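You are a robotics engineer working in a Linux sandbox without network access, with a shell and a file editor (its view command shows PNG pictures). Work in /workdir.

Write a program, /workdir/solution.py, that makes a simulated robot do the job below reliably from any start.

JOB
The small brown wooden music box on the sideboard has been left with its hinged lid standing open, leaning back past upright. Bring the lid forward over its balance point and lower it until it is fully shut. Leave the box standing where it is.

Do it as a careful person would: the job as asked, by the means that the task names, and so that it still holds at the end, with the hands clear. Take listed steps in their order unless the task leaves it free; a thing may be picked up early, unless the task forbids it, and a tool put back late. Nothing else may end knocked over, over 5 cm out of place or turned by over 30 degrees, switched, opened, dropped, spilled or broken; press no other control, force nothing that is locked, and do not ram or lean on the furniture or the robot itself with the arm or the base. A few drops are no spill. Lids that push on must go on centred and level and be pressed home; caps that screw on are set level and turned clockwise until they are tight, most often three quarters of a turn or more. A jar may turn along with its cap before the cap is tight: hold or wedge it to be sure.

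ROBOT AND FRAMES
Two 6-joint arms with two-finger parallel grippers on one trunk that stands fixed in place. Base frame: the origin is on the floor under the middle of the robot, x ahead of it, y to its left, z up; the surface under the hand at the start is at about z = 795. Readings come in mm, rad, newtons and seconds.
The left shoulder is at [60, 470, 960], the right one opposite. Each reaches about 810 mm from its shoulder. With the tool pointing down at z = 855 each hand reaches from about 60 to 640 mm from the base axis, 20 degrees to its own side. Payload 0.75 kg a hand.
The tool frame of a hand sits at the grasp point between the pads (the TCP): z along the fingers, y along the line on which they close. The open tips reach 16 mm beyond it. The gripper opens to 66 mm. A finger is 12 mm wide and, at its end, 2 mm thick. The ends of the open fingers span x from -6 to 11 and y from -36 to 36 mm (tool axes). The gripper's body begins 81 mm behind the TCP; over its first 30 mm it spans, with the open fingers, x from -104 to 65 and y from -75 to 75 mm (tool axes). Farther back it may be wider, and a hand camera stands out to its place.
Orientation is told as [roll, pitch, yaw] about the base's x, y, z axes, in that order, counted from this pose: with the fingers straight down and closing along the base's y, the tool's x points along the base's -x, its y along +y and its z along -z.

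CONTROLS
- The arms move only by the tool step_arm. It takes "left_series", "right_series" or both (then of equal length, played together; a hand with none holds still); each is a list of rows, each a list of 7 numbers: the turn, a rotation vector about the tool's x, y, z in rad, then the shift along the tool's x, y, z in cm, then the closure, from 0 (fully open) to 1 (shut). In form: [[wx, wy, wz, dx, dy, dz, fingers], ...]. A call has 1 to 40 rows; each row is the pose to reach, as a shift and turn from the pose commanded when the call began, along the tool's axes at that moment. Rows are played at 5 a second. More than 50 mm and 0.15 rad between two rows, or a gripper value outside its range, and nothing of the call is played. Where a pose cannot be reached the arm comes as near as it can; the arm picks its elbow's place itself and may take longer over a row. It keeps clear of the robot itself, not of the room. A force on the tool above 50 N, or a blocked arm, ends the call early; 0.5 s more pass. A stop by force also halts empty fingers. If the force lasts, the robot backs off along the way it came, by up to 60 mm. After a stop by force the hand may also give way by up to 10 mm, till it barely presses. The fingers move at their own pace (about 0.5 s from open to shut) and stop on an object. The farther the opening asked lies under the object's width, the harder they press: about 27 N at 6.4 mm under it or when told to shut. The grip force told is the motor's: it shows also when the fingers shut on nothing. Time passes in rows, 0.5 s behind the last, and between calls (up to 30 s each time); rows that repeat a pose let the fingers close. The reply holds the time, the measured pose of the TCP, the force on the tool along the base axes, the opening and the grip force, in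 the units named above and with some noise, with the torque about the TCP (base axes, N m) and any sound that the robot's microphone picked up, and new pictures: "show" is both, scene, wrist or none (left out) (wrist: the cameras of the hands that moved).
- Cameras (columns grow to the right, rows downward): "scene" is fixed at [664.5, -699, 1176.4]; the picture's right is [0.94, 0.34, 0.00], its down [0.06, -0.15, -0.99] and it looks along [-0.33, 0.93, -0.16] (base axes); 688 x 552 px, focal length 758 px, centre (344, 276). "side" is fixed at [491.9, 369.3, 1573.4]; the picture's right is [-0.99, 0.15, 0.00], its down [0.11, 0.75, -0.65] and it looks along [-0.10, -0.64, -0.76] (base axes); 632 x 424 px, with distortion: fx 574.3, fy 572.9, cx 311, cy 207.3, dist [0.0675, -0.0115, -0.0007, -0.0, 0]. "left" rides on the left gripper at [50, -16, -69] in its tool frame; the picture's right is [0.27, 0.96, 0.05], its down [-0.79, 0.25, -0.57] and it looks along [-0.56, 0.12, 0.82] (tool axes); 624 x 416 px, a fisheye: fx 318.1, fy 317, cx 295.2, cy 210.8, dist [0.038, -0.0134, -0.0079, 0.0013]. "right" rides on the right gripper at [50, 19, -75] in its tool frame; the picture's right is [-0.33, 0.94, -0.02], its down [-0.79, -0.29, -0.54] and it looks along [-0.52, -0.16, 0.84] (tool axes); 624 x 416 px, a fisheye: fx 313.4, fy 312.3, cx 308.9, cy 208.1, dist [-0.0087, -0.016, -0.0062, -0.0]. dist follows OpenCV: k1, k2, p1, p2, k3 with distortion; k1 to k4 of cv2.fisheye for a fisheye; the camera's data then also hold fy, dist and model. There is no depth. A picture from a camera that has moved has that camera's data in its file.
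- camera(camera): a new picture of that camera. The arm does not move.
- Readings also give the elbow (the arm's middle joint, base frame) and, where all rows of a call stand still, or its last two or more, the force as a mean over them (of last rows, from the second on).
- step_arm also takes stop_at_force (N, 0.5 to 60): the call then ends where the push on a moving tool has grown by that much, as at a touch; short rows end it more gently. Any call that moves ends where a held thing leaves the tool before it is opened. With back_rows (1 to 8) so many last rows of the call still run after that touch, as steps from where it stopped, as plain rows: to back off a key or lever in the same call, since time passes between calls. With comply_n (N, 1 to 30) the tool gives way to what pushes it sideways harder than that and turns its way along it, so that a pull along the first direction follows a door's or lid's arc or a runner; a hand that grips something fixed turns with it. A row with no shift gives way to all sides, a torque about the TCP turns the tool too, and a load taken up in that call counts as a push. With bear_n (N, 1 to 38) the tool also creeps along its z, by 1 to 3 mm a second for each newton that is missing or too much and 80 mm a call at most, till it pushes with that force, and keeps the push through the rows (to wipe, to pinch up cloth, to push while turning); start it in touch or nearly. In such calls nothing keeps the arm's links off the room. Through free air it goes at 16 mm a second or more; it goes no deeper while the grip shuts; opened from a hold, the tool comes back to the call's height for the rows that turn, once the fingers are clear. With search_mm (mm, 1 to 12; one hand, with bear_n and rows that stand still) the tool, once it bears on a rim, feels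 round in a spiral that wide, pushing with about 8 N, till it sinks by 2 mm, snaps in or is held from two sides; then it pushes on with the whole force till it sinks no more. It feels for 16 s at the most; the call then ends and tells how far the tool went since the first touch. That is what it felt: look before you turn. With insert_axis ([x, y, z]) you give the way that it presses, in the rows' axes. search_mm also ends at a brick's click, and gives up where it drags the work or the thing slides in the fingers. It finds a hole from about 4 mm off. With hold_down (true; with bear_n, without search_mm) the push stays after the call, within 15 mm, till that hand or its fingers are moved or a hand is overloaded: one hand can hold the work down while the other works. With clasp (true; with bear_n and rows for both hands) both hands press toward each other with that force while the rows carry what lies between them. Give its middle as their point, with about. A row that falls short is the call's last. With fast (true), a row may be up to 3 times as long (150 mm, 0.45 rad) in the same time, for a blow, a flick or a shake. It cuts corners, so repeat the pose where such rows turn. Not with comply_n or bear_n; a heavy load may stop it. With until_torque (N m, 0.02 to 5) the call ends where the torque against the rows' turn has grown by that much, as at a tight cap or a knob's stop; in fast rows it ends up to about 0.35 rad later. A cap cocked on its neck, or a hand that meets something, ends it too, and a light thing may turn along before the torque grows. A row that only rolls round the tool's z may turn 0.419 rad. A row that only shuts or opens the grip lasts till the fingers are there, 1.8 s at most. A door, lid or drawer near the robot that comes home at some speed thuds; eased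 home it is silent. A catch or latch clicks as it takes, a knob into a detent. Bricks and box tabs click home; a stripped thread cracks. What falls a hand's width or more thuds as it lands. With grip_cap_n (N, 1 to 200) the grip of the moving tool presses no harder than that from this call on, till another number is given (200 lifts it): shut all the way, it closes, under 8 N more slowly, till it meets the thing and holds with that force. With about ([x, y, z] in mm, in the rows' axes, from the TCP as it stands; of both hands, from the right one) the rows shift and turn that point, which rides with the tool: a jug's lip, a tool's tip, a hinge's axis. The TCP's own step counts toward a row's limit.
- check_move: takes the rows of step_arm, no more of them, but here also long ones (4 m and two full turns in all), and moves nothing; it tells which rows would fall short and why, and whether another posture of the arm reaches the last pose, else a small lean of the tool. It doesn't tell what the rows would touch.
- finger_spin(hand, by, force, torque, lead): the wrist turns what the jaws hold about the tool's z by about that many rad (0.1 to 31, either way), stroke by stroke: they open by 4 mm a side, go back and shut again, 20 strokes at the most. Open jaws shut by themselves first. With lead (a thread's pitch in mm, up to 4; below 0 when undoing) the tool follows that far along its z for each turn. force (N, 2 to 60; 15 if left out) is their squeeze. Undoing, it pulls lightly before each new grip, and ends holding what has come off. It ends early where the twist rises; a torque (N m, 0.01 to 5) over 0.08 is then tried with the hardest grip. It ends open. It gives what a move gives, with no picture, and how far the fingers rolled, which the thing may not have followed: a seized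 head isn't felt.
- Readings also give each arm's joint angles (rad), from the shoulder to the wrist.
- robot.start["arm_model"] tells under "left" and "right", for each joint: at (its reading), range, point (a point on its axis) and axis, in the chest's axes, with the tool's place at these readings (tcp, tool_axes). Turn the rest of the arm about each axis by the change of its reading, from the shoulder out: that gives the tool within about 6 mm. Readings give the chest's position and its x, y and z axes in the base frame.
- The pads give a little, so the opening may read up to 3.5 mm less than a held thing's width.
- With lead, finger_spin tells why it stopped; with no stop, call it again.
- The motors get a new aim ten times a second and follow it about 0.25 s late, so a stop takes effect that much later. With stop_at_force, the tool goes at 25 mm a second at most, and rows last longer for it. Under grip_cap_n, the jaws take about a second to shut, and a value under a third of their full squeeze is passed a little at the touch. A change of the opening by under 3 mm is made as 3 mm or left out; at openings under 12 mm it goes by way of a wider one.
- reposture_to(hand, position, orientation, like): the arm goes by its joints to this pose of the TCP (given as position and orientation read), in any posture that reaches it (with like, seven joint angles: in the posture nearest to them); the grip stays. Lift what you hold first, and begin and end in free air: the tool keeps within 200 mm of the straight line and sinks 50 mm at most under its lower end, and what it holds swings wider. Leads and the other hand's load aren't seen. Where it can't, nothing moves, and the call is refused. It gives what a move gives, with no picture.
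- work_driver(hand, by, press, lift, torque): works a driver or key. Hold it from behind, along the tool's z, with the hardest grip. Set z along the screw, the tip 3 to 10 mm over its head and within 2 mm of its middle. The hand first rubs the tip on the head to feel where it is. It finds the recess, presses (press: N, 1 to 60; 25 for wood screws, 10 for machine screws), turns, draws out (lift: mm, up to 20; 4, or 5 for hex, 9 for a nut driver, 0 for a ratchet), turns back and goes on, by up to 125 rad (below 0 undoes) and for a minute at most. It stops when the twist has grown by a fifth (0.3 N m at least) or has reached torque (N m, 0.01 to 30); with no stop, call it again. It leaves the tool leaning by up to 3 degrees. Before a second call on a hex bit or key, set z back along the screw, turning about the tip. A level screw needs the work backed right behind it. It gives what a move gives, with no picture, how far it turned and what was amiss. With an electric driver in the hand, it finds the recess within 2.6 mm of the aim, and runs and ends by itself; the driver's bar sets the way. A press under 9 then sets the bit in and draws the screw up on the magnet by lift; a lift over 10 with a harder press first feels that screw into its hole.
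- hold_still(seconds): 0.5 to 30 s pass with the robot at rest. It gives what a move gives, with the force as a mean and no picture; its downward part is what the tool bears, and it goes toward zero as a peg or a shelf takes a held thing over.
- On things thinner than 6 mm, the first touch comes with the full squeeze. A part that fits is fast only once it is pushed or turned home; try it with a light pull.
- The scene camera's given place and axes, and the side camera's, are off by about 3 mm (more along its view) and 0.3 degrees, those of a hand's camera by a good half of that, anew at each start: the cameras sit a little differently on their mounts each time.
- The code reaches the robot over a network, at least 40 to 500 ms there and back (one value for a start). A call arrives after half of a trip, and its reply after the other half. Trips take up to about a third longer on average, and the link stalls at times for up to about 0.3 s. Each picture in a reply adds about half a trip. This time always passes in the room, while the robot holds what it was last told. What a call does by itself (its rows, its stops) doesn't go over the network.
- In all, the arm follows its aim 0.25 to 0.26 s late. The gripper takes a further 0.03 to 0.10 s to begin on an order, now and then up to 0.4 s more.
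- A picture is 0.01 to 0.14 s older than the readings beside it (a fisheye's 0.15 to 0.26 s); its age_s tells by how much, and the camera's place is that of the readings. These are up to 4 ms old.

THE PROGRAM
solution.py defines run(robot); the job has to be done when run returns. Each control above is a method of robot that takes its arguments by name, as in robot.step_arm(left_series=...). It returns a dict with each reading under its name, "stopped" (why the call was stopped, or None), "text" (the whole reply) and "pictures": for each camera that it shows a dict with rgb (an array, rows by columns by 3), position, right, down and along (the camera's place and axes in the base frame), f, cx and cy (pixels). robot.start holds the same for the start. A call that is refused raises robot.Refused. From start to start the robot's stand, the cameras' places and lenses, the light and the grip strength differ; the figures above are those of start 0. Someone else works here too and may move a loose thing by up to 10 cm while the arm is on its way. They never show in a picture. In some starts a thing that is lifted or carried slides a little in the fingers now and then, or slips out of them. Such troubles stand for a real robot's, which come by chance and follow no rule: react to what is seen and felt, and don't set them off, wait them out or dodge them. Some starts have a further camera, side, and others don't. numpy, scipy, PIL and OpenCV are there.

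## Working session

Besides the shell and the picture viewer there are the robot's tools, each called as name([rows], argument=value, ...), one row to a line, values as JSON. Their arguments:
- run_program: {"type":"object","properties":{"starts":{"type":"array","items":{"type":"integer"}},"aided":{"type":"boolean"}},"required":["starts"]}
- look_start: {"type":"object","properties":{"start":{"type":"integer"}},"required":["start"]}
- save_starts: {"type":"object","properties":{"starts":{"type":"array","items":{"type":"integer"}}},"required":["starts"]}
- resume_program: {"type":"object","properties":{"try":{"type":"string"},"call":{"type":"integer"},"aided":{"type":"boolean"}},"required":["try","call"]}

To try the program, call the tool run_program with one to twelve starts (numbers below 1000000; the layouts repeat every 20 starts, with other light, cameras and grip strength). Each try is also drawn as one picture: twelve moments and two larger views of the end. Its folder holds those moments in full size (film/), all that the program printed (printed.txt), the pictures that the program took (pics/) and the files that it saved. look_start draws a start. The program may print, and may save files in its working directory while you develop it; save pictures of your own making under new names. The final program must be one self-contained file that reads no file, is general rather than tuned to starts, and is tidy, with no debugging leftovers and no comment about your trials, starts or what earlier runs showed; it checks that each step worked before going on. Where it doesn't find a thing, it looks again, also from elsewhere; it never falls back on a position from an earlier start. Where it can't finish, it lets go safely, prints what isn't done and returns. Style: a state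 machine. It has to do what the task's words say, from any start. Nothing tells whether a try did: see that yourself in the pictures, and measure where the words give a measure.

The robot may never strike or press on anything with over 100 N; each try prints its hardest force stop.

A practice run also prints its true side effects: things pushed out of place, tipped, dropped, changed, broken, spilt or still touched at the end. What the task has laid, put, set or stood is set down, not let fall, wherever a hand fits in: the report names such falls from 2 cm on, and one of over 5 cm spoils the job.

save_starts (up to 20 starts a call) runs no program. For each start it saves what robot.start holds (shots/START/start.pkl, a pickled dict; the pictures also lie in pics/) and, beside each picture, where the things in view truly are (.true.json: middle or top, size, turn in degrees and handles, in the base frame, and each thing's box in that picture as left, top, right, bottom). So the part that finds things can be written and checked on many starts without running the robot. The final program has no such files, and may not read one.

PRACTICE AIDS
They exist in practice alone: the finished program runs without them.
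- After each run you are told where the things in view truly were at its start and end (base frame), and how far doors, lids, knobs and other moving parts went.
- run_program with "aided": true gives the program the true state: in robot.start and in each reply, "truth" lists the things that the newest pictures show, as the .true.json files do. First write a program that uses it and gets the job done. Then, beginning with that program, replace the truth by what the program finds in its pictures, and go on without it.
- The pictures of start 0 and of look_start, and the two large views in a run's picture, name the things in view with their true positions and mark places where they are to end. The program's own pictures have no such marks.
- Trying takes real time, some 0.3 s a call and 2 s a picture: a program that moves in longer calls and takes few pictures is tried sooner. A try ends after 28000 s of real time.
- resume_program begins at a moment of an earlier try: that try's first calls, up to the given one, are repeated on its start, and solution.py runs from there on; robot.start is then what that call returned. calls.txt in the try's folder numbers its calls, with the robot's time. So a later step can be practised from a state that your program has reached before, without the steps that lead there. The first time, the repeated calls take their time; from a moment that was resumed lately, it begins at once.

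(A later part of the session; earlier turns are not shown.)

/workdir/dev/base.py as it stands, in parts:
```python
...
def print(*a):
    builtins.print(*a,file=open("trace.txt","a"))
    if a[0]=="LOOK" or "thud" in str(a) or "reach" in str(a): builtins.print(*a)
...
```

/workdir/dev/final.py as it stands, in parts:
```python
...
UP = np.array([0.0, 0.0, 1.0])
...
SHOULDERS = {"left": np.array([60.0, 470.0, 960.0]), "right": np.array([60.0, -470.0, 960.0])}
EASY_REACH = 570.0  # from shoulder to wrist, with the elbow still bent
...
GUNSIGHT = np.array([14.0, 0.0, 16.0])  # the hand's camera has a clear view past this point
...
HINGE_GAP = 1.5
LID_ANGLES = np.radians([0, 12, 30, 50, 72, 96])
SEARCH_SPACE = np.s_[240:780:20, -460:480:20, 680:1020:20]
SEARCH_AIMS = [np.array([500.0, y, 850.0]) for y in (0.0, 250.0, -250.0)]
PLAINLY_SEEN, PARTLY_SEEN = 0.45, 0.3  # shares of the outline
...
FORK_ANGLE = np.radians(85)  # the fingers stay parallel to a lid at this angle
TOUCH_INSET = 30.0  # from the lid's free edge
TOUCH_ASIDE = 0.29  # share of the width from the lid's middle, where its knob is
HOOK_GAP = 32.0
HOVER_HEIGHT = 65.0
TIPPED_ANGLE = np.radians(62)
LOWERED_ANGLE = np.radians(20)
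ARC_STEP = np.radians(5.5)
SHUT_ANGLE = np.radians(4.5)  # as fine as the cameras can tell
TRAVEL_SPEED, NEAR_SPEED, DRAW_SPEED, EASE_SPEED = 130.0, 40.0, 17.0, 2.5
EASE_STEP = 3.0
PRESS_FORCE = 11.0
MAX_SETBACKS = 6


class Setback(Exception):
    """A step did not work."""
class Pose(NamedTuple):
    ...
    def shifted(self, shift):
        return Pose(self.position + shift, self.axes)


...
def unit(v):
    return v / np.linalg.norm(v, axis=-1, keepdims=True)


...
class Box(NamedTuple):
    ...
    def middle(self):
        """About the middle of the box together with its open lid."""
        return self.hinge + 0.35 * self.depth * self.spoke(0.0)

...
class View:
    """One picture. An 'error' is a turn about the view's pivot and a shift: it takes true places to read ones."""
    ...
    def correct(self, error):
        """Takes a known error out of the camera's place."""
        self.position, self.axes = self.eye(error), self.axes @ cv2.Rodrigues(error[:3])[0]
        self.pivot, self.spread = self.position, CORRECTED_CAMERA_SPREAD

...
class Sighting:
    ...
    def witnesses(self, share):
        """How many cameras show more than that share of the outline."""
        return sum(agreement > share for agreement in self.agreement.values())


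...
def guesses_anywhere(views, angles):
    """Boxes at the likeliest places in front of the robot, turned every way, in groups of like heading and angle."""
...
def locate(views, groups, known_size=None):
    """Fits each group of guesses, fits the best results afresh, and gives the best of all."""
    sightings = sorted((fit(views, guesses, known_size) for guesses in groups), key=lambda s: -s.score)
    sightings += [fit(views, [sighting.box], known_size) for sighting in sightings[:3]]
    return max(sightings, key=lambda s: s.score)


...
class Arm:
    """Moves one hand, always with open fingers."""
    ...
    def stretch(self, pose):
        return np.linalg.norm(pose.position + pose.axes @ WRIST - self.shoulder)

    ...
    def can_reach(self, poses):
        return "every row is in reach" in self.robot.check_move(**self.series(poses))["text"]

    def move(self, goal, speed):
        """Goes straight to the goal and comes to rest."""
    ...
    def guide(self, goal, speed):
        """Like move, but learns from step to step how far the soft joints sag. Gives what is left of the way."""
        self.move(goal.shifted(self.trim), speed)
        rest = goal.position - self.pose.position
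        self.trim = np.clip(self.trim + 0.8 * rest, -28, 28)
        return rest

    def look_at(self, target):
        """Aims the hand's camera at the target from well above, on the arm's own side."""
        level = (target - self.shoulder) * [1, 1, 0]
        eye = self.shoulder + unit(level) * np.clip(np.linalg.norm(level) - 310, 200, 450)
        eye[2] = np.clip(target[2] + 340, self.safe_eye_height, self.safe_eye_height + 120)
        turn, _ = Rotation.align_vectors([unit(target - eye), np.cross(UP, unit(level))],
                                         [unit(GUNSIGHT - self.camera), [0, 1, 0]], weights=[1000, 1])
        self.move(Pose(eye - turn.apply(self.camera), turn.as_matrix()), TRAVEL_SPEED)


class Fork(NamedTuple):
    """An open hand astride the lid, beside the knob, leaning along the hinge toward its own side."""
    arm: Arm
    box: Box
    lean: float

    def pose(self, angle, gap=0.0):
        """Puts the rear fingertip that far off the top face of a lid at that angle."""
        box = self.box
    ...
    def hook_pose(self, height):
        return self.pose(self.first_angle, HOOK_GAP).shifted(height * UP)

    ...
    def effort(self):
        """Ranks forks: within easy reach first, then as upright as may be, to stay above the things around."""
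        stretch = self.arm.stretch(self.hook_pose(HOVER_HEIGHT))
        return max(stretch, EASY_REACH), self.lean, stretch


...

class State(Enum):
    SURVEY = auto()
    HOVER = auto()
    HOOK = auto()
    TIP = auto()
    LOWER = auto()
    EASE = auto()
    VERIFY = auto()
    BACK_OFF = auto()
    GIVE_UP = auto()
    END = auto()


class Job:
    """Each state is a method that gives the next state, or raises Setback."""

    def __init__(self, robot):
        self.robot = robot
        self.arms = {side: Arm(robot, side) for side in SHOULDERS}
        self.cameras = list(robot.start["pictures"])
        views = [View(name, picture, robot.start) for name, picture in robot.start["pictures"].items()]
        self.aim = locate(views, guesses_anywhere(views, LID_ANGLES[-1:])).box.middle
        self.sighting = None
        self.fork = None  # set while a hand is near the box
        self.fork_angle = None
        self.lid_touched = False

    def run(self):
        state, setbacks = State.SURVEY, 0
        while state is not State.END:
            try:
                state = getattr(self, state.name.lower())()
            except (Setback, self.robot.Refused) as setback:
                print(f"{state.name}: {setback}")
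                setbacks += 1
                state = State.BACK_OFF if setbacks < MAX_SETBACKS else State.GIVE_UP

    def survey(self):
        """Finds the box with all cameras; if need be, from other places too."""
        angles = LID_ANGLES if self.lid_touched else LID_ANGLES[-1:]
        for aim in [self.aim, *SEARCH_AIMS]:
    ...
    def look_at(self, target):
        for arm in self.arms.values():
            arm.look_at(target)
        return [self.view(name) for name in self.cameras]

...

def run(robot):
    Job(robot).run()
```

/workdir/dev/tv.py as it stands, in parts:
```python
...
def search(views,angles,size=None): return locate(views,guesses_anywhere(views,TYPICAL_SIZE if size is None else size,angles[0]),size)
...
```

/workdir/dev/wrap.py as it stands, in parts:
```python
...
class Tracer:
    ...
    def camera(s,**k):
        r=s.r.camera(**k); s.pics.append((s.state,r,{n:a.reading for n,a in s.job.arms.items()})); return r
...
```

View /tmp/ver.png

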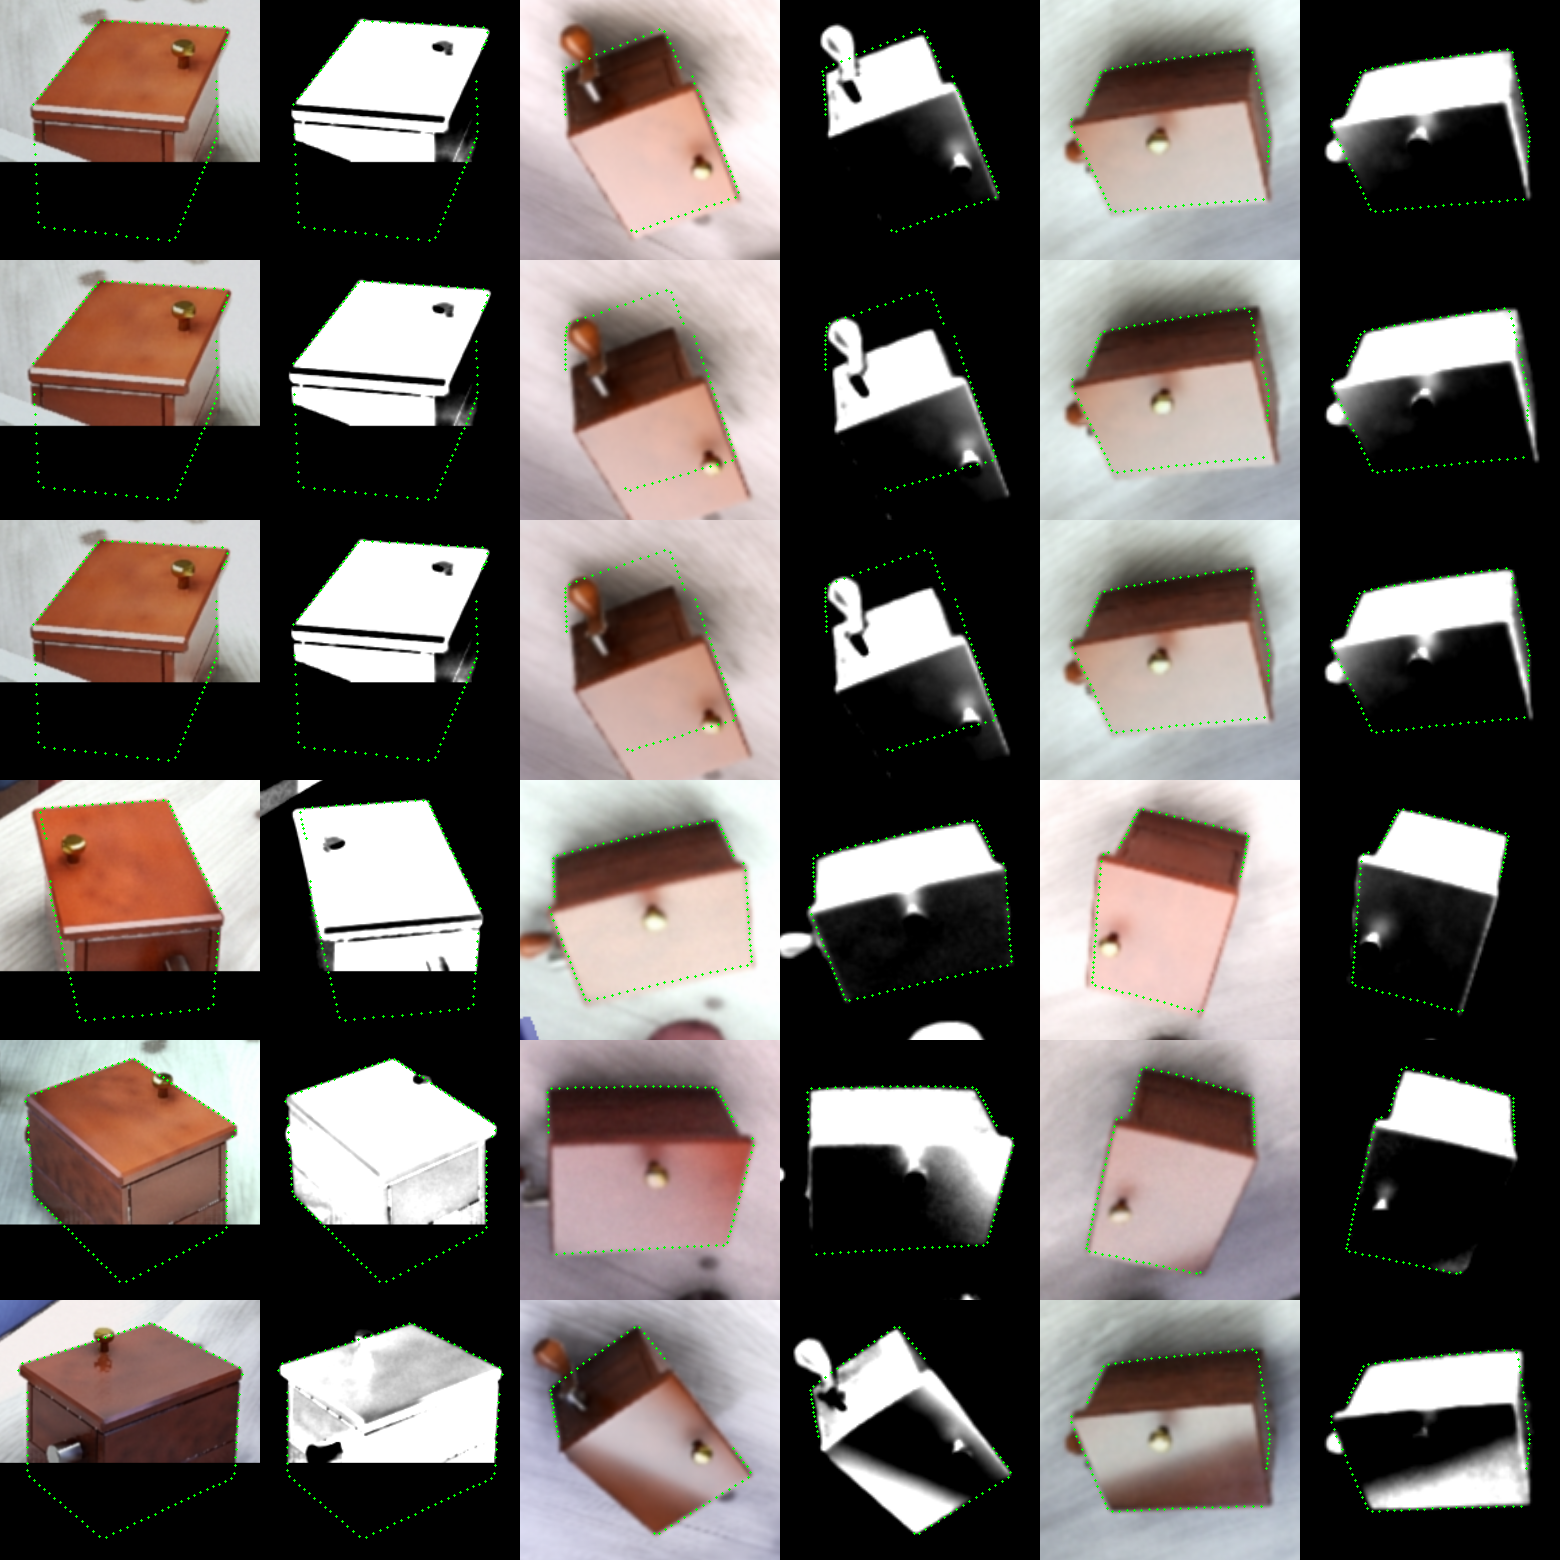

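```bash
cd /workdir && python3 - <<'EOF'
import glob,re,numpy as np
np.set_printoptions(suppress=True,precision=1,linewidth=200)
for f in sorted(glob.glob('runs/007_*/trace.txt')+glob.glob('runs/010_*/trace.txt')):
    L=[l for l in open(f) if l.startswith('hook')][:9]
    A=np.array([[float(x) for g in re.findall(r'\[([^\]]*)\]',l)[:3] for x in g.replace(',',' ').split()] for l in L])
    z0=A[0,2]-A[0,5]
    lids=[[re.search(r'lid (\S+)',l)[1] for l in open(f) if l.startswith(k)][-1] for k in('tip','lower')]
    print(f[9:17],z0-np.arange(9)*65/8-A[:,2],A[:,8].max(),lids)
EOF
python3 - <<'EOF'
s=open('/workdir/dev/final.py').read()
a=s.index('    def look_at(self, target):\n        """Aims'); b=s.index('class Fork(')
s=s[:a]+'''    def look_at(self, target):
        """Aims the hand's camera at the target from well above, on the arm's own side and within easy reach."""
        level = (target - self.shoulder) * [1, 1, 0]
        for outreach in np.linspace(max(np.linalg.norm(level) - VIEW_STANDOFF, 200), 200, 15):
            eye = self.shoulder + outreach * unit(level)
            eye[2] = np.clip(target[2] + VIEW_HEIGHT, self.safe_eye_height, self.safe_eye_height + 120)
            turn, _ = Rotation.align_vectors([unit(target - eye), np.cross(UP, unit(level))],
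                                             [unit(GUNSIGHT - self.camera), [0, 1, 0]], weights=[1000, 1])
            pose = Pose(eye - turn.apply(self.camera), turn.as_matrix())
            if self.stretch(pose) < EASY_REACH:
                break
        self.move(pose, TRAVEL_SPEED)


'''+s[b:]
s=s.replace('''        stretch = self.arm.stretch(self.hook_pose(HOVER_HEIGHT))
''','''        stretch = max(map(self.arm.stretch, self.path))
''')
s=s.replace('''LID_ANGLES = np''','''
# The search (mm, rad).
VIEW_STANDOFF, VIEW_HEIGHT = 310.0, 340.0
LID_ANGLES = np''')
a=s.index('class State(Enum)')
s=s[:a]+'''class State(Enum):
    SURVEY = auto()
    HOVER = auto()
    HOOK = auto()
    TIP = auto()
    LOWER = auto()
    EASE = auto()
    VERIFY = auto()
    BACK_OFF = auto()
    GIVE_UP = auto()
    DONE = auto()
    NOT_DONE = auto()


class Job:
    """Each state is a method of the same name that gives the next state, or raises Setback."""

    def __init__(self, robot):
        self.robot = robot
        self.arms = {side: Arm(robot, side) for side in SHOULDERS}
        self.cameras = list(robot.start["pictures"])
        views = [View(name, picture, robot.start) for name, picture in robot.start["pictures"].items()]
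        self.aim = locate(views, guesses_anywhere(views, LID_ANGLES[-1:])).box.middle
        self.sighting = self.fork = self.fork_angle = None
        self.hand_near = self.lid_touched = self.pressed_home = False

    def run(self):
        state, setbacks = State.SURVEY, 0
        while state not in (State.DONE, State.NOT_DONE):
            try:
                state = getattr(self, state.name.lower())()
            except (Setback, self.robot.Refused) as setback:
                print(f"{state.name}: {setback}")
                setbacks += 1
                state = State.BACK_OFF if setbacks < MAX_SETBACKS else State.GIVE_UP
        print("Done: the lid is shut." if state is State.DONE else "Not done: the lid could not be seen to be shut.")

    def survey(self):
        """Finds the box with all cameras; if need be, from other places too."""
        angles = LID_ANGLES if self.lid_touched else LID_ANGLES[-1:]
        for aim in [self.aim, *SEARCH_AIMS]:
            for _ in range(2):
                for arm in self.arms.values():
                    arm.look_at(aim)
                views = [self.view(name) for name in self.cameras]
                sighting = locate(views, guesses_anywhere(views, angles))
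                box = sighting.box
                if sighting.witnesses(PLAINLY_SEEN) >= 2 and np.linalg.norm(box.middle - aim) < 60:
                    print(f"The box is at {box.middle.round()}, its lid at {np.degrees(box.angle):.0f} degrees.")
                    self.sighting, self.aim = sighting, box.middle
                    return State.DONE if self.pressed_home and box.angle < SHUT_ANGLE else State.HOVER
                aim = box.middle
        print("The music box was not found.")
        return State.GIVE_UP

    def hover(self):
        """Brings the better placed hand over the lid."""
        forks = [Fork(arm, self.sighting.box, lean) for arm, lean in product(self.arms.values(), LEANS)]
        forks.sort(key=lambda fork: fork.effort)
        self.fork = next((fork for fork in forks if fork.arm.can_reach(fork.path)), None)
        if self.fork is None:
            raise Setback("neither hand reaches the lid")
        self.hand_near, self.pressed_home = True, False
        self.fork.arm.move(self.fork.hook_pose(HOVER_HEIGHT), TRAVEL_SPEED)
        self.expect_lid(self.fork.box.angle, LID_AT_REST)
        return State.HOOK

    def hook(self):
        """Lowers the open fingers on both sides of the lid."""
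        arm = self.fork.arm
        arm.trim = np.zeros(3)
        for height in np.linspace(HOVER_HEIGHT, 0, 9):
            rest = arm.guide(self.fork.hook_pose(height), NEAR_SPEED)
            if rest[2] < -4 and arm.upward_force > PRESS_FORCE:
                raise Setback("the fingers met something on their way down")
        self.expect_lid(self.fork.box.angle, LID_AT_REST)
        return State.TIP

    def tip(self):
        """Brings the lid forward over its balance point."""
        self.lid_touched, self.fork_angle = True, self.fork.first_angle
        for gap in np.linspace(HOOK_GAP, 0, 7)[1:]:
            self.fork.arm.guide(self.fork.pose(self.fork_angle, gap), DRAW_SPEED)
        self.draw_lid(TIPPED_ANGLE)
        return State.LOWER

    def lower(self):
        """Lowers the lid until it is nearly shut."""
        self.draw_lid(LOWERED_ANGLE)
        return State.EASE

    def ease(self):
        """Creeps down until the lid, lying on the box, holds the finger up."""
        arm, shut_height = self.fork.arm, self.fork.pose(0.0).position[2]
        down, heights = -arm.soft_up, [np.inf] * 3 + [arm.pose.position[2]]
        while heights[-1] > shut_height - 25:
            arm.move(arm.command.shifted(EASE_STEP * down), EASE_SPEED)
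            heights.append(arm.pose.position[2])
            pressing = heights[-3] - heights[-1] < 1 and arm.upward_force > PRESS_FORCE
            if pressing or heights[-5] - heights[-1] < 1.5:
                self.pressed_home = True
                return State.VERIFY
        raise Setback("the finger did not feel the lid come home")

    def verify(self):
        """Takes the hand away and looks whether the lid stays shut."""
        self.withdraw()
        self.expect_lid(0.0, SHUT_ANGLE)
        return State.DONE

    def back_off(self):
        self.withdraw()
        return State.SURVEY

    def give_up(self):
        with suppress(Setback, self.robot.Refused):
            self.withdraw()
        return State.NOT_DONE

    def view(self, name):
        reading = self.arms[name].reading if name in self.arms else None
        return View(name, self.robot.camera(camera=name)["pictures"][name], reading)

    def expect_lid(self, angle, tolerance):
        """Checks, with the cameras that have not moved, that the box is in its place and the lid at that angle."""
        views = [self.view(name) for name in self.cameras if name != self.fork.arm.side]
        for view in views:
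            view.correct(self.sighting.errors[view.name])
        before, now = self.sighting.box, track(views, self.sighting.box)
        if not now.witnesses(PARTLY_SEEN):
            raise Setback("the box is no longer seen where it was")
        if np.linalg.norm(now.box.hinge - before.hinge) > 12 or abs(now.box.heading - before.heading) > 0.12:
            raise Setback("the box has moved")
        if abs(now.box.angle - angle) > tolerance:
            raise Setback(f"the lid is at {np.degrees(now.box.angle):.0f} degrees, not at {np.degrees(angle):.0f}")

    def draw_lid(self, angle):
        """Draws the lid along its arc down to that angle, unless it is lower already."""
        if self.fork_angle <= angle:
            return
        while self.fork_angle > angle:
            self.fork_angle = max(self.fork_angle - ARC_STEP, angle)
            self.fork.arm.guide(self.fork.pose(self.fork_angle), DRAW_SPEED)
        self.expect_lid(angle, LID_IN_TOW)

    def withdraw(self):
        """Lifts the working hand off the lid and takes it back to where it watches from."""
        if not self.hand_near:
            return
        arm, above = self.fork.arm, self.fork.hook_pose(HOVER_HEIGHT)
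        lift = np.clip(above.position[2] - arm.command.position[2], 0, LIFT_OFF)
        arm.move(arm.command.shifted(lift * arm.soft_up), NEAR_SPEED)
        arm.move(above, TRAVEL_SPEED)
        arm.look_at(self.aim)
        self.hand_near = False


def run(robot):
    Job(robot).run()
'''
s=s.replace('''HOVER_HEIGHT = 65.0
''','''HOVER_HEIGHT = 65.0
LIFT_OFF = 55.0
''').replace('''TOUCH_INSET =''','''LEANS = np.radians(np.arange(10, 60, 5))
TOUCH_INSET =''').replace('''SHUT_ANGLE = np.radians(4.5)  # as fine as the cameras can tell
''','').replace('''MAX_SETBACKS = 6
''','''
# How far the lid may be seen from the angle expected: untouched, under the finger and shut.
LID_AT_REST, LID_IN_TOW, SHUT_ANGLE = np.radians([8, 24, 4.5])
MAX_SETBACKS = 6
''')
open('/workdir/dev/final.py','w').write(s)
w=open('/workdir/dev/wrap.py').read()
w=w.replace('''def run(robot):
''','''_track=track
def track(views,box):
    s=_track(views,box)
    print('TRACK',(s.box.hinge-box.hinge).round(1),np.degrees([s.box.heading-box.heading,s.box.angle]).round(1),{k:round(float(v),2) for k,v in s.agreement.items()},file=open('trace.txt','a'))
    return s
def run(robot):
''')
open('/workdir/dev/wrap.py','w').write(w)
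EOF
cd /workdir; (cat dev/final.py dev/wrap.py; echo "DROP=('side',);EASE_SPEED=1.0") > solution.py; python3 -c "import solution"; awk 'length>120' dev/final.py
```

```text
start200 [ 0.5 -1.  -6.2  1.5  2.4 -2.2 -2.9 -0.2  0.2] 6.9 ['64.3', '19.5']
start203 [-0.9 -6.4  4.2  3.8 -0.2 -3.1 -4.  -2.7 -0.8] 8.1 ['57.8', '20.3']
start207 [-3.6 -4.8 -0.9  0.5 -1.   0.4 -1.3  0.3  0.6] 6.5 ['58.3', '18.6']
start210 [-0.1 -3.5 -2.3  0.9 -0.9 -1.4 -0.9 -0.7  0.5] 7.5 ['54.8', '15.1']
start213 [-1.8 -4.2 -1.  -0.8  2.9 -3.  -0.2  0.5 -0.4] 6.7 ['58.9', '14.8']
start215 [-3.9 -5.7 -1.8 -0.3  0.4 -0.2  0.1 -0.1  0.7] 7.1 ['48.7', '15.8']
start201 [-2.1 -2.6 -5.1 -0.8  1.1  0.9 -1.4 -1.3  0.1] 6.9 ['59.0', '12.2']
start202 [ 8.8  1.7 -1.3  1.7  1.   0.7 -0.3 -0.9 -1.3] 5.5 ['63.6', '19.5']
start204 [-2.2 -5.8 -0.4 -0.9 -0.  -0.4 -0.2  0.4 -0.3] 6.3 ['-0.0', '15.1']
start205 [-4.9 -3.9 -1.2 -0.4  0.1 -0.2 -0.  -0.8  0. ] 6.4 ['61.9', '20.5']
start206 [-1.8 -5.6  8.  -0.2 -3.8 -6.2  1.4  0.4 -1.1] 7.6 ['54.9', '8.4']
start208 [-0.6 -6.4  2.9  1.3 -1.7 -2.  -0.2 -1.9  0.1] 7.3 ['63.2', '18.6']
start209 [-1.5 -4.9  4.4  3.6  0.5  0.8 -2.6 -3.1 -4.1] 7.1 ['55.5', '17.0']
start211 [-2.2 -3.9 -0.5  0.8  0.2  1.2 -3.6 -1.8 -0.3] 7.1 ['53.2', '12.5']
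start212 [-3.8 -0.3 -2.8 -3.3  2.8 -0.3 -2.3 -1.7  0.5] 7.1 ['59.8', '10.5']
start214 [-2.3 -4.6 -0.  -1.7 -0.6 -0.5 -0.2  0.1 -0.5] 5.9 ['58.5', '14.8']
start216 [-1.6 -4.5  6.6  0.8  0.2  0.4 -1.6 -1.5 -2.4] 7.3 ['54.3', '14.5']
start218 [-1.3 -5.9  0.2  1.1 -1.7 -0.5 -0.5  0.   0.7] 7.9 ['60.5', '21.0']
```

run_program(starts=[202,204,216,218,217,219,222,224,231,236,238,227], aided=true)

```text
start 202: the program ran to its end; ended at 96 s after 60 calls; force stops 0; side effects: none; picture: runs/011_start202/film.png
truly, at the start (base frame, mm): music box lid middle [485.0, -51.0, 944.0], turned to 100.0 degrees (shut 0.0, open 100.0); music box drum middle [461.0, -12.0, 862.0], turned to 0.0 degrees (shut 0.0, open 360.0); music box crank middle [372.0, -67.0, 838.0], turned to -0.0 degrees (shut 0.0, open 360.0); music box middle [451.0, 3.0, 850.0], turned -148.0 degrees; framed print middle [581.0, 358.0, 917.0], turned -114.0 degrees; juice bottle middle [671.0, 139.0, 941.0], turned 30.0 degrees; east sideboard drawer middle [421.0, -43.0, 692.0], slid to 0.0 (shut 0.0, open 299.0)
truly, at the end (base frame, mm): music box lid middle [449.0, 7.0, 897.0], turned to -0.0 degrees (shut 0.0, open 100.0); music box crank middle [372.0, -67.0, 838.0], turned to -0.0 degrees (shut 0.0, open 360.0); music box drum middle [461.0, -12.0, 862.0], turned to -0.0 degrees (shut 0.0, open 360.0); music box middle [451.0, 3.0, 850.0], turned -148.0 degrees; framed print middle [581.0, 358.0, 917.0], turned -114.0 degrees; juice bottle middle [671.0, 139.0, 941.0], turned 30.0 degrees
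truly, parts that move: music box lid turns from 0 (shut) to 100 (open) degrees: 100 at the start, -0 to 100 on the way, -0 at the end; music box drum turns from 0 (shut) to 360 (open) degrees: 0 at the start, 0 to 0 on the way, -0 at the end; music box crank turns from 0 (shut) to 360 (open) degrees: -0 at the start, -0 to -0 on the way, -0 at the end; east sideboard drawer slides from 0 (shut) to 299 (open) mm: 0 at the start, 0 to 0 on the way, 0 at the end
The box is at [461. -11. 895.], its lid at 100 degrees.
right lean 20.0 cams 3
ease ['heard: thud']
Done: the lid is shut.

start 204: the program ran to its end; ended at 103 s after 59 calls; force stops 0; side effects: none; picture: runs/011_start204/film.png
truly, at the start (base frame, mm): music box lid middle [491.0, -43.0, 847.0], turned to 93.0 degrees (shut 0.0, open 100.0); music box crank middle [419.0, -105.0, 753.0], turned to -0.0 degrees (shut 0.0, open 360.0); music box drum middle [461.0, -27.0, 773.0], turned to 0.0 degrees (shut 0.0, open 360.0); lid middle [614.0, -309.0, 821.0], turned 110.0 degrees; music box middle [447.0, -19.0, 763.0], turned -118.0 degrees; blueberry jam jar middle [614.0, -309.0, 775.0], turned 110.0 degrees; framed print middle [538.0, 297.0, 822.0], turned -50.0 degrees; east sideboard drawer middle [413.0, -72.0, 620.0], slid to 0.0 (shut 0.0, open 268.0)
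truly, at the end (base frame, mm): music box lid middle [444.0, -17.0, 805.0], turned to -0.0 degrees (shut 0.0, open 100.0); music box crank middle [419.0, -105.0, 753.0], turned to -0.0 degrees (shut 0.0, open 360.0); framed print middle [538.0, 297.0, 822.0], turned -50.0 degrees; music box middle [447.0, -19.0, 763.0], turned -118.0 degrees; lid middle [614.0, -309.0, 821.0], turned 110.0 degrees
truly, parts that move: music box lid turns from 0 (shut) to 100 (open) degrees: 93 at the start, -0 to 93 on the way, -0 at the end; music box crank turns from 0 (shut) to 360 (open) degrees: -0 at the start, -0 to -0 on the way, -0 at the end; music box drum turns from 0 (shut) to 360 (open) degrees: 0 at the start, -0.3 to 0 on the way, -0.3 at the end; east sideboard drawer slides from 0 (shut) to 268 (open) mm: 0 at the start, 0 to 0 on the way, 0 at the end
The box is at [460. -25. 793.], its lid at 93 degrees.
right lean 10.0 cams 3
Done: the lid is shut.

start 216: the program ran to its end; ended at 94 s after 59 calls; force stops 0; side effects: none; picture: runs/011_start216/film.png
truly, at the start (base frame, mm): music box lid middle [540.0, 181.0, 953.0], turned to 100.0 degrees (shut 0.0, open 100.0); framed print middle [545.0, 516.0, 929.0], turned -37.0 degrees; lid middle [642.0, 348.0, 987.0], turned 46.0 degrees; music box drum middle [509.0, 147.0, 871.0], turned to 0.0 degrees (shut 0.0, open 360.0); music box middle [497.0, 134.0, 860.0], turned -42.0 degrees; coffee jar middle [642.0, 348.0, 909.0], turned 46.0 degrees; music box crank middle [586.0, 78.0, 848.0], turned to 0.0 degrees (shut 0.0, open 360.0); east sideboard drawer middle [474.0, 66.0, 701.0], slid to 0.0 (shut 0.0, open 303.0)
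truly, at the end (base frame, mm): music box lid middle [494.0, 130.0, 905.0], turned to -0.0 degrees (shut 0.0, open 100.0); lid middle [642.0, 348.0, 987.0], turned 46.0 degrees; music box drum middle [509.0, 147.0, 871.0], turned to -0.0 degrees (shut 0.0, open 360.0); framed print middle [545.0, 516.0, 929.0], turned -37.0 degrees; music box middle [497.0, 134.0, 860.0], turned -42.0 degrees; coffee jar middle [642.0, 348.0, 909.0], turned 46.0 degrees; music box crank middle [586.0, 78.0, 848.0], turned to -0.0 degrees (shut 0.0, open 360.0)
truly, parts that move: music box lid turns from 0 (shut) to 100 (open) degrees: 100 at the start, -0 to 100 on the way, -0 at the end; music box drum turns from 0 (shut) to 360 (open) degrees: 0 at the start, 0 to 0 on the way, -0 at the end; music box crank turns from 0 (shut) to 360 (open) degrees: 0 at the start, 0 to 0 on the way, -0 at the end; east sideboard drawer slides from 0 (shut) to 303 (open) mm: 0 at the start, 0 to 0 on the way, 0 at the end
The box is at [505. 144. 894.], its lid at 100 degrees.
left lean 10.0 cams 3
Done: the lid is shut.

start 218: the program ran to its end; ended at 109 s after 59 calls; force stops 0; side effects: none; picture: runs/011_start218/film.png
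truly, at the start (base frame, mm): music box lid middle [509.0, 168.0, 934.0], turned to 92.2 degrees (shut 0.0, open 100.0); music box drum middle [487.0, 138.0, 851.0], turned to 0.0 degrees (shut 0.0, open 360.0); music box middle [476.0, 123.0, 840.0], turned -36.0 degrees; music box crank middle [569.0, 78.0, 828.0], turned to -0.0 degrees (shut 0.0, open 360.0); east sideboard drawer middle [462.0, 63.0, 684.0], slid to 0.0 (shut 0.0, open 294.0); preserve jar lid middle [692.0, 10.0, 917.0], turned 121.0 degrees; yarn cone middle [618.0, 318.0, 881.0], turned 176.0 degrees
truly, at the end (base frame, mm): music box lid middle [473.0, 119.0, 886.0], turned to -0.0 degrees (shut 0.0, open 100.0); music box drum middle [487.0, 138.0, 851.0], turned to 0.0 degrees (shut 0.0, open 360.0); framed print middle [546.0, 487.0, 905.0], turned -142.0 degrees; music box middle [476.0, 123.0, 840.0], turned -36.0 degrees
truly, parts that move: music box lid turns from 0 (shut) to 100 (open) degrees: 92.2 at the start, -0 to 92.2 on the way, -0 at the end; music box drum turns from 0 (shut) to 360 (open) degrees: 0 at the start, -0.1 to 0 on the way, 0 at the end; music box crank turns from 0 (shut) to 360 (open) degrees: -0 at the start, -0 to -0 on the way, 0 at the end; east sideboard drawer slides from 0 (shut) to 294 (open) mm: 0 at the start, 0 to 0 on the way, 0 at the end
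The box is at [479. 136. 890.], its lid at 93 degrees.
left lean 10.0 cams 3
Done: the lid is shut.

start 217: the program ran to its end; ended at 86 s after 57 calls; force stops 0; side effects: none; picture: runs/011_start217/film.png
truly, at the start (base frame, mm): music box lid middle [580.0, -48.0, 947.0], turned to 93.2 degrees (shut 0.0, open 100.0); music box crank middle [507.0, -133.0, 838.0], turned to -0.0 degrees (shut 0.0, open 360.0); music box drum middle [542.0, -34.0, 862.0], turned to 0.0 degrees (shut 0.0, open 360.0); music box middle [525.0, -28.0, 851.0], turned -110.0 degrees; framed print middle [619.0, 347.0, 917.0], turned -89.0 degrees; east sideboard drawer middle [474.0, -78.0, 692.0], slid to 0.0 (shut 0.0, open 299.0); book middle [642.0, -292.0, 906.0], turned -57.0 degrees
truly, at the end (base frame, mm): music box lid middle [520.0, -26.0, 897.0], turned to -0.0 degrees (shut 0.0, open 100.0); music box crank middle [507.0, -133.0, 838.0], turned to -0.0 degrees (shut 0.0, open 360.0); music box drum middle [542.0, -34.0, 862.0], turned to -0.0 degrees (shut 0.0, open 360.0); book middle [642.0, -292.0, 906.0], turned -57.0 degrees; music box middle [525.0, -28.0, 851.0], turned -110.0 degrees; framed print middle [619.0, 347.0, 917.0], turned -89.0 degrees; preserve jar lid middle [706.0, -121.0, 929.0], turned -178.0 degrees; lid middle [703.0, 118.0, 924.0], turned 24.0 degrees; preserve jar middle [706.0, -121.0, 871.0], turned -178.0 degrees
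truly, parts that move: music box lid turns from 0 (shut) to 100 (open) degrees: 93.2 at the start, -0 to 93.2 on the way, -0 at the end; music box crank turns from 0 (shut) to 360 (open) degrees: -0 at the start, -0 to -0 on the way, -0 at the end; music box drum turns from 0 (shut) to 360 (open) degrees: 0 at the start, 0 to 0 on the way, -0 at the end; east sideboard drawer slides from 0 (shut) to 299 (open) mm: 0 at the start, 0 to 0 on the way, 0 at the end
The box is at [544. -35. 885.], its lid at 93 degrees.
right lean 40.0 cams 3
Done: the lid is shut.

start 219: the program ran to its end; ended at 89 s after 57 calls; force stops 0; side effects: none; picture: runs/011_start219/film.png
truly, at the start (base frame, mm): music box lid middle [498.0, -60.0, 826.0], turned to 100.0 degrees (shut 0.0, open 100.0); music box crank middle [416.0, -112.0, 734.0], turned to 0.0 degrees (shut 0.0, open 360.0); music box drum middle [465.0, -38.0, 754.0], turned to 0.0 degrees (shut 0.0, open 360.0); preserve jar lid middle [588.0, -324.0, 795.0], turned 9.0 degrees; music box middle [452.0, -29.0, 745.0], turned -123.0 degrees; framed print middle [539.0, 279.0, 803.0], turned -106.0 degrees; preserve jar middle [588.0, -324.0, 754.0], turned 9.0 degrees; east sideboard drawer middle [409.0, -80.0, 606.0], slid to 0.0 (shut 0.0, open 262.0)
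truly, at the end (base frame, mm): music box lid middle [449.0, -27.0, 785.0], turned to -0.0 degrees (shut 0.0, open 100.0); music box crank middle [416.0, -112.0, 734.0], turned to -0.0 degrees (shut 0.0, open 360.0); framed print middle [539.0, 279.0, 803.0], turned -106.0 degrees; music box middle [452.0, -29.0, 745.0], turned -123.0 degrees; preserve jar lid middle [588.0, -324.0, 795.0], turned 9.0 degrees; preserve jar middle [588.0, -324.0, 754.0], turned 9.0 degrees
truly, parts that move: music box lid turns from 0 (shut) to 100 (open) degrees: 100 at the start, 0 to 100 on the way, -0 at the end; music box crank turns from 0 (shut) to 360 (open) degrees: 0 at the start, 0 to 0 on the way, -0 at the end; music box drum turns from 0 (shut) to 360 (open) degrees: 0 at the start, 0 to 0 on the way, -0 at the end; east sideboard drawer slides from 0 (shut) to 262 (open) mm: 0 at the start, 0 to 0 on the way, 0 at the end
The box is at [463. -38. 778.], its lid at 99 degrees.
right lean 10.0 cams 3
Done: the lid is shut.

start 222: the program ran to its end; ended at 99 s after 65 calls; force stops 0; side effects: none; picture: runs/011_start222/film.png
truly, at the start (base frame, mm): music box lid middle [485.0, -51.0, 944.0], turned to 100.0 degrees (shut 0.0, open 100.0); music box crank middle [372.0, -67.0, 838.0], turned to -0.0 degrees (shut 0.0, open 360.0); music box drum middle [461.0, -12.0, 862.0], turned to 0.0 degrees (shut 0.0, open 360.0); music box middle [451.0, 3.0, 850.0], turned -148.0 degrees; framed print middle [581.0, 358.0, 917.0], turned -114.0 degrees; east sideboard drawer middle [421.0, -43.0, 692.0], slid to 0.0 (shut 0.0, open 299.0); juice bottle middle [671.0, 139.0, 941.0], turned 30.0 degrees
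truly, at the end (base frame, mm): music box lid middle [449.0, 7.0, 897.0], turned to -0.0 degrees (shut 0.0, open 100.0); music box crank middle [372.0, -67.0, 838.0], turned to -0.0 degrees (shut 0.0, open 360.0); framed print middle [581.0, 358.0, 917.0], turned -114.0 degrees; music box middle [451.0, 3.0, 850.0], turned -148.0 degrees
truly, parts that move: music box lid turns from 0 (shut) to 100 (open) degrees: 100 at the start, 0 to 100 on the way, -0 at the end; music box crank turns from 0 (shut) to 360 (open) degrees: -0 at the start, -0 to -0 on the way, -0 at the end; music box drum turns from 0 (shut) to 360 (open) degrees: 0 at the start, 0 to 0 on the way, -0 at the end; east sideboard drawer slides from 0 (shut) to 299 (open) mm: 0 at the start, 0 to 0 on the way, 0 at the end
The box is at [466.  -5. 901.], its lid at 100 degrees.
right lean 25.0 cams 3
ease ['heard: thud']
Done: the lid is shut.

start 224: the program ran to its end; ended at 115 s after 58 calls; force stops 0; side effects: none; picture: runs/011_start224/film.png
truly, at the start (base frame, mm): music box lid middle [491.0, -43.0, 847.0], turned to 93.0 degrees (shut 0.0, open 100.0); music box drum middle [461.0, -27.0, 773.0], turned to 0.0 degrees (shut 0.0, open 360.0); music box middle [447.0, -19.0, 763.0], turned -118.0 degrees; framed print middle [538.0, 297.0, 822.0], turned -50.0 degrees; music box crank middle [419.0, -105.0, 753.0], turned to -0.0 degrees (shut 0.0, open 360.0); lid middle [614.0, -309.0, 821.0], turned 110.0 degrees
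truly, at the end (base frame, mm): music box lid middle [444.0, -17.0, 805.0], turned to -0.0 degrees (shut 0.0, open 100.0); framed print middle [538.0, 297.0, 822.0], turned -50.0 degrees; music box crank middle [419.0, -105.0, 753.0], turned to 0.0 degrees (shut 0.0, open 360.0); music box middle [447.0, -19.0, 763.0], turned -118.0 degrees; lid middle [614.0, -309.0, 821.0], turned 110.0 degrees
truly, parts that move: music box lid turns from 0 (shut) to 100 (open) degrees: 93 at the start, -0 to 93 on the way, -0 at the end; music box drum turns from 0 (shut) to 360 (open) degrees: 0 at the start, -0.1 to 0 on the way, -0 at the end; music box crank turns from 0 (shut) to 360 (open) degrees: -0 at the start, -0 to -0 on the way, 0 at the end
The box is at [460. -27. 789.], its lid at 92 degrees.
right lean 10.0 cams 3
Done: the lid is shut.

start 231: the program ran to its end; ended at 113 s after 60 calls; force stops 0; side effects: none; picture: runs/011_start231/film.png
truly, at the start (base frame, mm): music box lid middle [537.0, 41.0, 942.0], turned to 92.5 degrees (shut 0.0, open 100.0); music box drum middle [505.0, 21.0, 860.0], turned to 0.0 degrees (shut 0.0, open 360.0); music box middle [490.0, 12.0, 849.0], turned -58.0 degrees; preserve jar lid middle [640.0, 218.0, 907.0], turned 151.0 degrees; music box crank middle [557.0, -63.0, 838.0], turned to -0.0 degrees (shut 0.0, open 360.0); framed print middle [602.0, 374.0, 916.0], turned -96.0 degrees; preserve jar middle [640.0, 218.0, 860.0], turned 151.0 degrees; dye jar lid middle [644.0, -199.0, 927.0], turned -38.0 degrees; east sideboard drawer middle [449.0, -34.0, 691.0], slid to 0.0 (shut 0.0, open 299.0); dye jar middle [644.0, -199.0, 871.0], turned -38.0 degrees
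truly, at the end (base frame, mm): music box lid middle [487.0, 10.0, 895.0], turned to -0.0 degrees (shut 0.0, open 100.0); music box drum middle [505.0, 21.0, 860.0], turned to 0.0 degrees (shut 0.0, open 360.0); framed print middle [602.0, 374.0, 916.0], turned -96.0 degrees; preserve jar lid middle [640.0, 218.0, 907.0], turned 151.0 degrees; dye jar lid middle [644.0, -199.0, 927.0], turned -38.0 degrees; music box middle [490.0, 12.0, 849.0], turned -58.0 degrees; music box crank middle [557.0, -63.0, 838.0], turned to -0.0 degrees (shut 0.0, open 360.0); preserve jar middle [640.0, 218.0, 860.0], turned 151.0 degrees; dye jar middle [644.0, -199.0, 871.0], turned -38.0 degrees
truly, parts that move: music box lid turns from 0 (shut) to 100 (open) degrees: 92.5 at the start, -0 to 92.5 on the way, -0 at the end; music box drum turns from 0 (shut) to 360 (open) degrees: 0 at the start, 0 to 0 on the way, 0 at the end; music box crank turns from 0 (shut) to 360 (open) degrees: -0 at the start, -0 to -0 on the way, -0 at the end; east sideboard drawer slides from 0 (shut) to 299 (open) mm: 0 at the start, 0 to 0 on the way, 0 at the end
The box is at [499.  16. 880.], its lid at 93 degrees.
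left lean 25.0 cams 3
Done: the lid is shut.

start 236: the program ran to its end; ended at 87 s after 58 calls; force stops 0; side effects: none; picture: runs/011_start236/film.png
truly, at the start (base frame, mm): music box lid middle [540.0, 181.0, 953.0], turned to 100.0 degrees (shut 0.0, open 100.0); music box drum middle [509.0, 147.0, 871.0], turned to 0.0 degrees (shut 0.0, open 360.0); music box middle [497.0, 134.0, 860.0], turned -42.0 degrees; lid middle [642.0, 348.0, 987.0], turned 46.0 degrees; framed print middle [545.0, 516.0, 929.0], turned -37.0 degrees; coffee jar middle [642.0, 348.0, 909.0], turned 46.0 degrees; music box crank middle [586.0, 78.0, 848.0], turned to 0.0 degrees (shut 0.0, open 360.0); east sideboard drawer middle [474.0, 66.0, 701.0], slid to 0.0 (shut 0.0, open 303.0)
truly, at the end (base frame, mm): music box lid middle [494.0, 130.0, 905.0], turned to -0.0 degrees (shut 0.0, open 100.0); lid middle [642.0, 348.0, 987.0], turned 46.0 degrees; music box drum middle [509.0, 147.0, 871.0], turned to -0.0 degrees (shut 0.0, open 360.0); framed print middle [545.0, 516.0, 929.0], turned -37.0 degrees; music box middle [497.0, 134.0, 860.0], turned -42.0 degrees; coffee jar middle [642.0, 348.0, 909.0], turned 46.0 degrees; music box crank middle [586.0, 77.0, 848.0], turned to -0.0 degrees (shut 0.0, open 360.0)
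truly, parts that move: music box lid turns from 0 (shut) to 100 (open) degrees: 100 at the start, -0 to 100 on the way, -0 at the end; music box drum turns from 0 (shut) to 360 (open) degrees: 0 at the start, 0 to 0 on the way, -0 at the end; music box crank turns from 0 (shut) to 360 (open) degrees: 0 at the start, 0 to 0 on the way, -0 at the end; east sideboard drawer slides from 0 (shut) to 303 (open) mm: 0 at the start, 0 to 0 on the way, 0 at the end
The box is at [508. 145. 891.], its lid at 100 degrees.
left lean 10.0 cams 3
ease ['heard: thud']
Done: the lid is shut.

start 238: the program ran to its end; ended at 176 s after 103 calls; force stops 0; side effects: none; picture: runs/011_start238/film.png
truly, at the start (base frame, mm): music box lid middle [509.0, 168.0, 934.0], turned to 92.2 degrees (shut 0.0, open 100.0); music box drum middle [487.0, 138.0, 851.0], turned to 0.0 degrees (shut 0.0, open 360.0); music box middle [476.0, 123.0, 840.0], turned -36.0 degrees; music box crank middle [569.0, 78.0, 828.0], turned to -0.0 degrees (shut 0.0, open 360.0); east sideboard drawer middle [462.0, 63.0, 684.0], slid to 0.0 (shut 0.0, open 294.0); preserve jar lid middle [692.0, 10.0, 917.0], turned 121.0 degrees; yarn cone middle [618.0, 318.0, 881.0], turned 176.0 degrees
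truly, at the end (base frame, mm): music box lid middle [473.0, 119.0, 886.0], turned to -0.0 degrees (shut 0.0, open 100.0); music box drum middle [487.0, 138.0, 851.0], turned to -0.0 degrees (shut 0.0, open 360.0); music box middle [476.0, 123.0, 840.0], turned -36.0 degrees; framed print middle [546.0, 487.0, 905.0], turned -142.0 degrees; preserve jar lid middle [692.0, 10.0, 917.0], turned 121.0 degrees; music box crank middle [569.0, 78.0, 828.0], turned to 0.0 degrees (shut 0.0, open 360.0); yarn cone middle [618.0, 318.0, 881.0], turned 176.0 degrees
truly, parts that move: music box lid turns from 0 (shut) to 100 (open) degrees: 92.2 at the start, -0 to 92.2 on the way, -0 at the end; music box drum turns from 0 (shut) to 360 (open) degrees: 0 at the start, 0 to 0 on the way, -0 at the end; music box crank turns from 0 (shut) to 360 (open) degrees: -0 at the start, -0 to -0 on the way, 0 at the end; east sideboard drawer slides from 0 (shut) to 294 (open) mm: 0 at the start, 0 to 0 on the way, 0 at the end
The box is at [491. 134. 883.], its lid at 89 degrees.
left lean 10.0 cams 3
TIP: the lid is at 0 degrees, not at 62
The box is at [516. 124. 856.], its lid at -0 degrees.
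left lean 10.0 cams 3
HOOK: the lid is at 28 degrees, not at -0
The box is at [482. 142. 885.], its lid at 26 degrees.
left lean 10.0 cams 3
Done: the lid is shut.

start 227: the program ran to its end; ended at 120 s after 67 calls; force stops 0; side effects: none; picture: runs/011_start227/film.png
truly, at the start (base frame, mm): music box lid middle [498.0, -52.0, 831.0], turned to 100.0 degrees (shut 0.0, open 100.0); music box crank middle [433.0, -126.0, 739.0], turned to 0.0 degrees (shut 0.0, open 360.0); music box drum middle [460.0, -40.0, 759.0], turned to 0.0 degrees (shut 0.0, open 360.0); music box middle [445.0, -35.0, 749.0], turned -107.0 degrees; framed print middle [527.0, 290.0, 810.0], turned -38.0 degrees
truly, at the end (base frame, mm): music box lid middle [441.0, -34.0, 789.0], turned to -0.0 degrees (shut 0.0, open 100.0); framed print middle [527.0, 290.0, 810.0], turned -38.0 degrees; music box crank middle [433.0, -126.0, 739.0], turned to -0.0 degrees (shut 0.0, open 360.0); music box middle [445.0, -35.0, 749.0], turned -107.0 degrees
truly, parts that move: music box lid turns from 0 (shut) to 100 (open) degrees: 100 at the start, -0 to 100 on the way, -0 at the end; music box crank turns from 0 (shut) to 360 (open) degrees: 0 at the start, 0 to 0 on the way, -0 at the end; music box drum turns from 0 (shut) to 360 (open) degrees: 0 at the start, 0 to 0 on the way, -0 at the end; east sideboard drawer slides from 0 (shut) to 268 (open) mm: 0 at the start, 0 to 0 on the way, 0 at the end
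The box is at [453. -41. 792.], its lid at 101 degrees.
right lean 10.0 cams 3
Done: the lid is shut.
```

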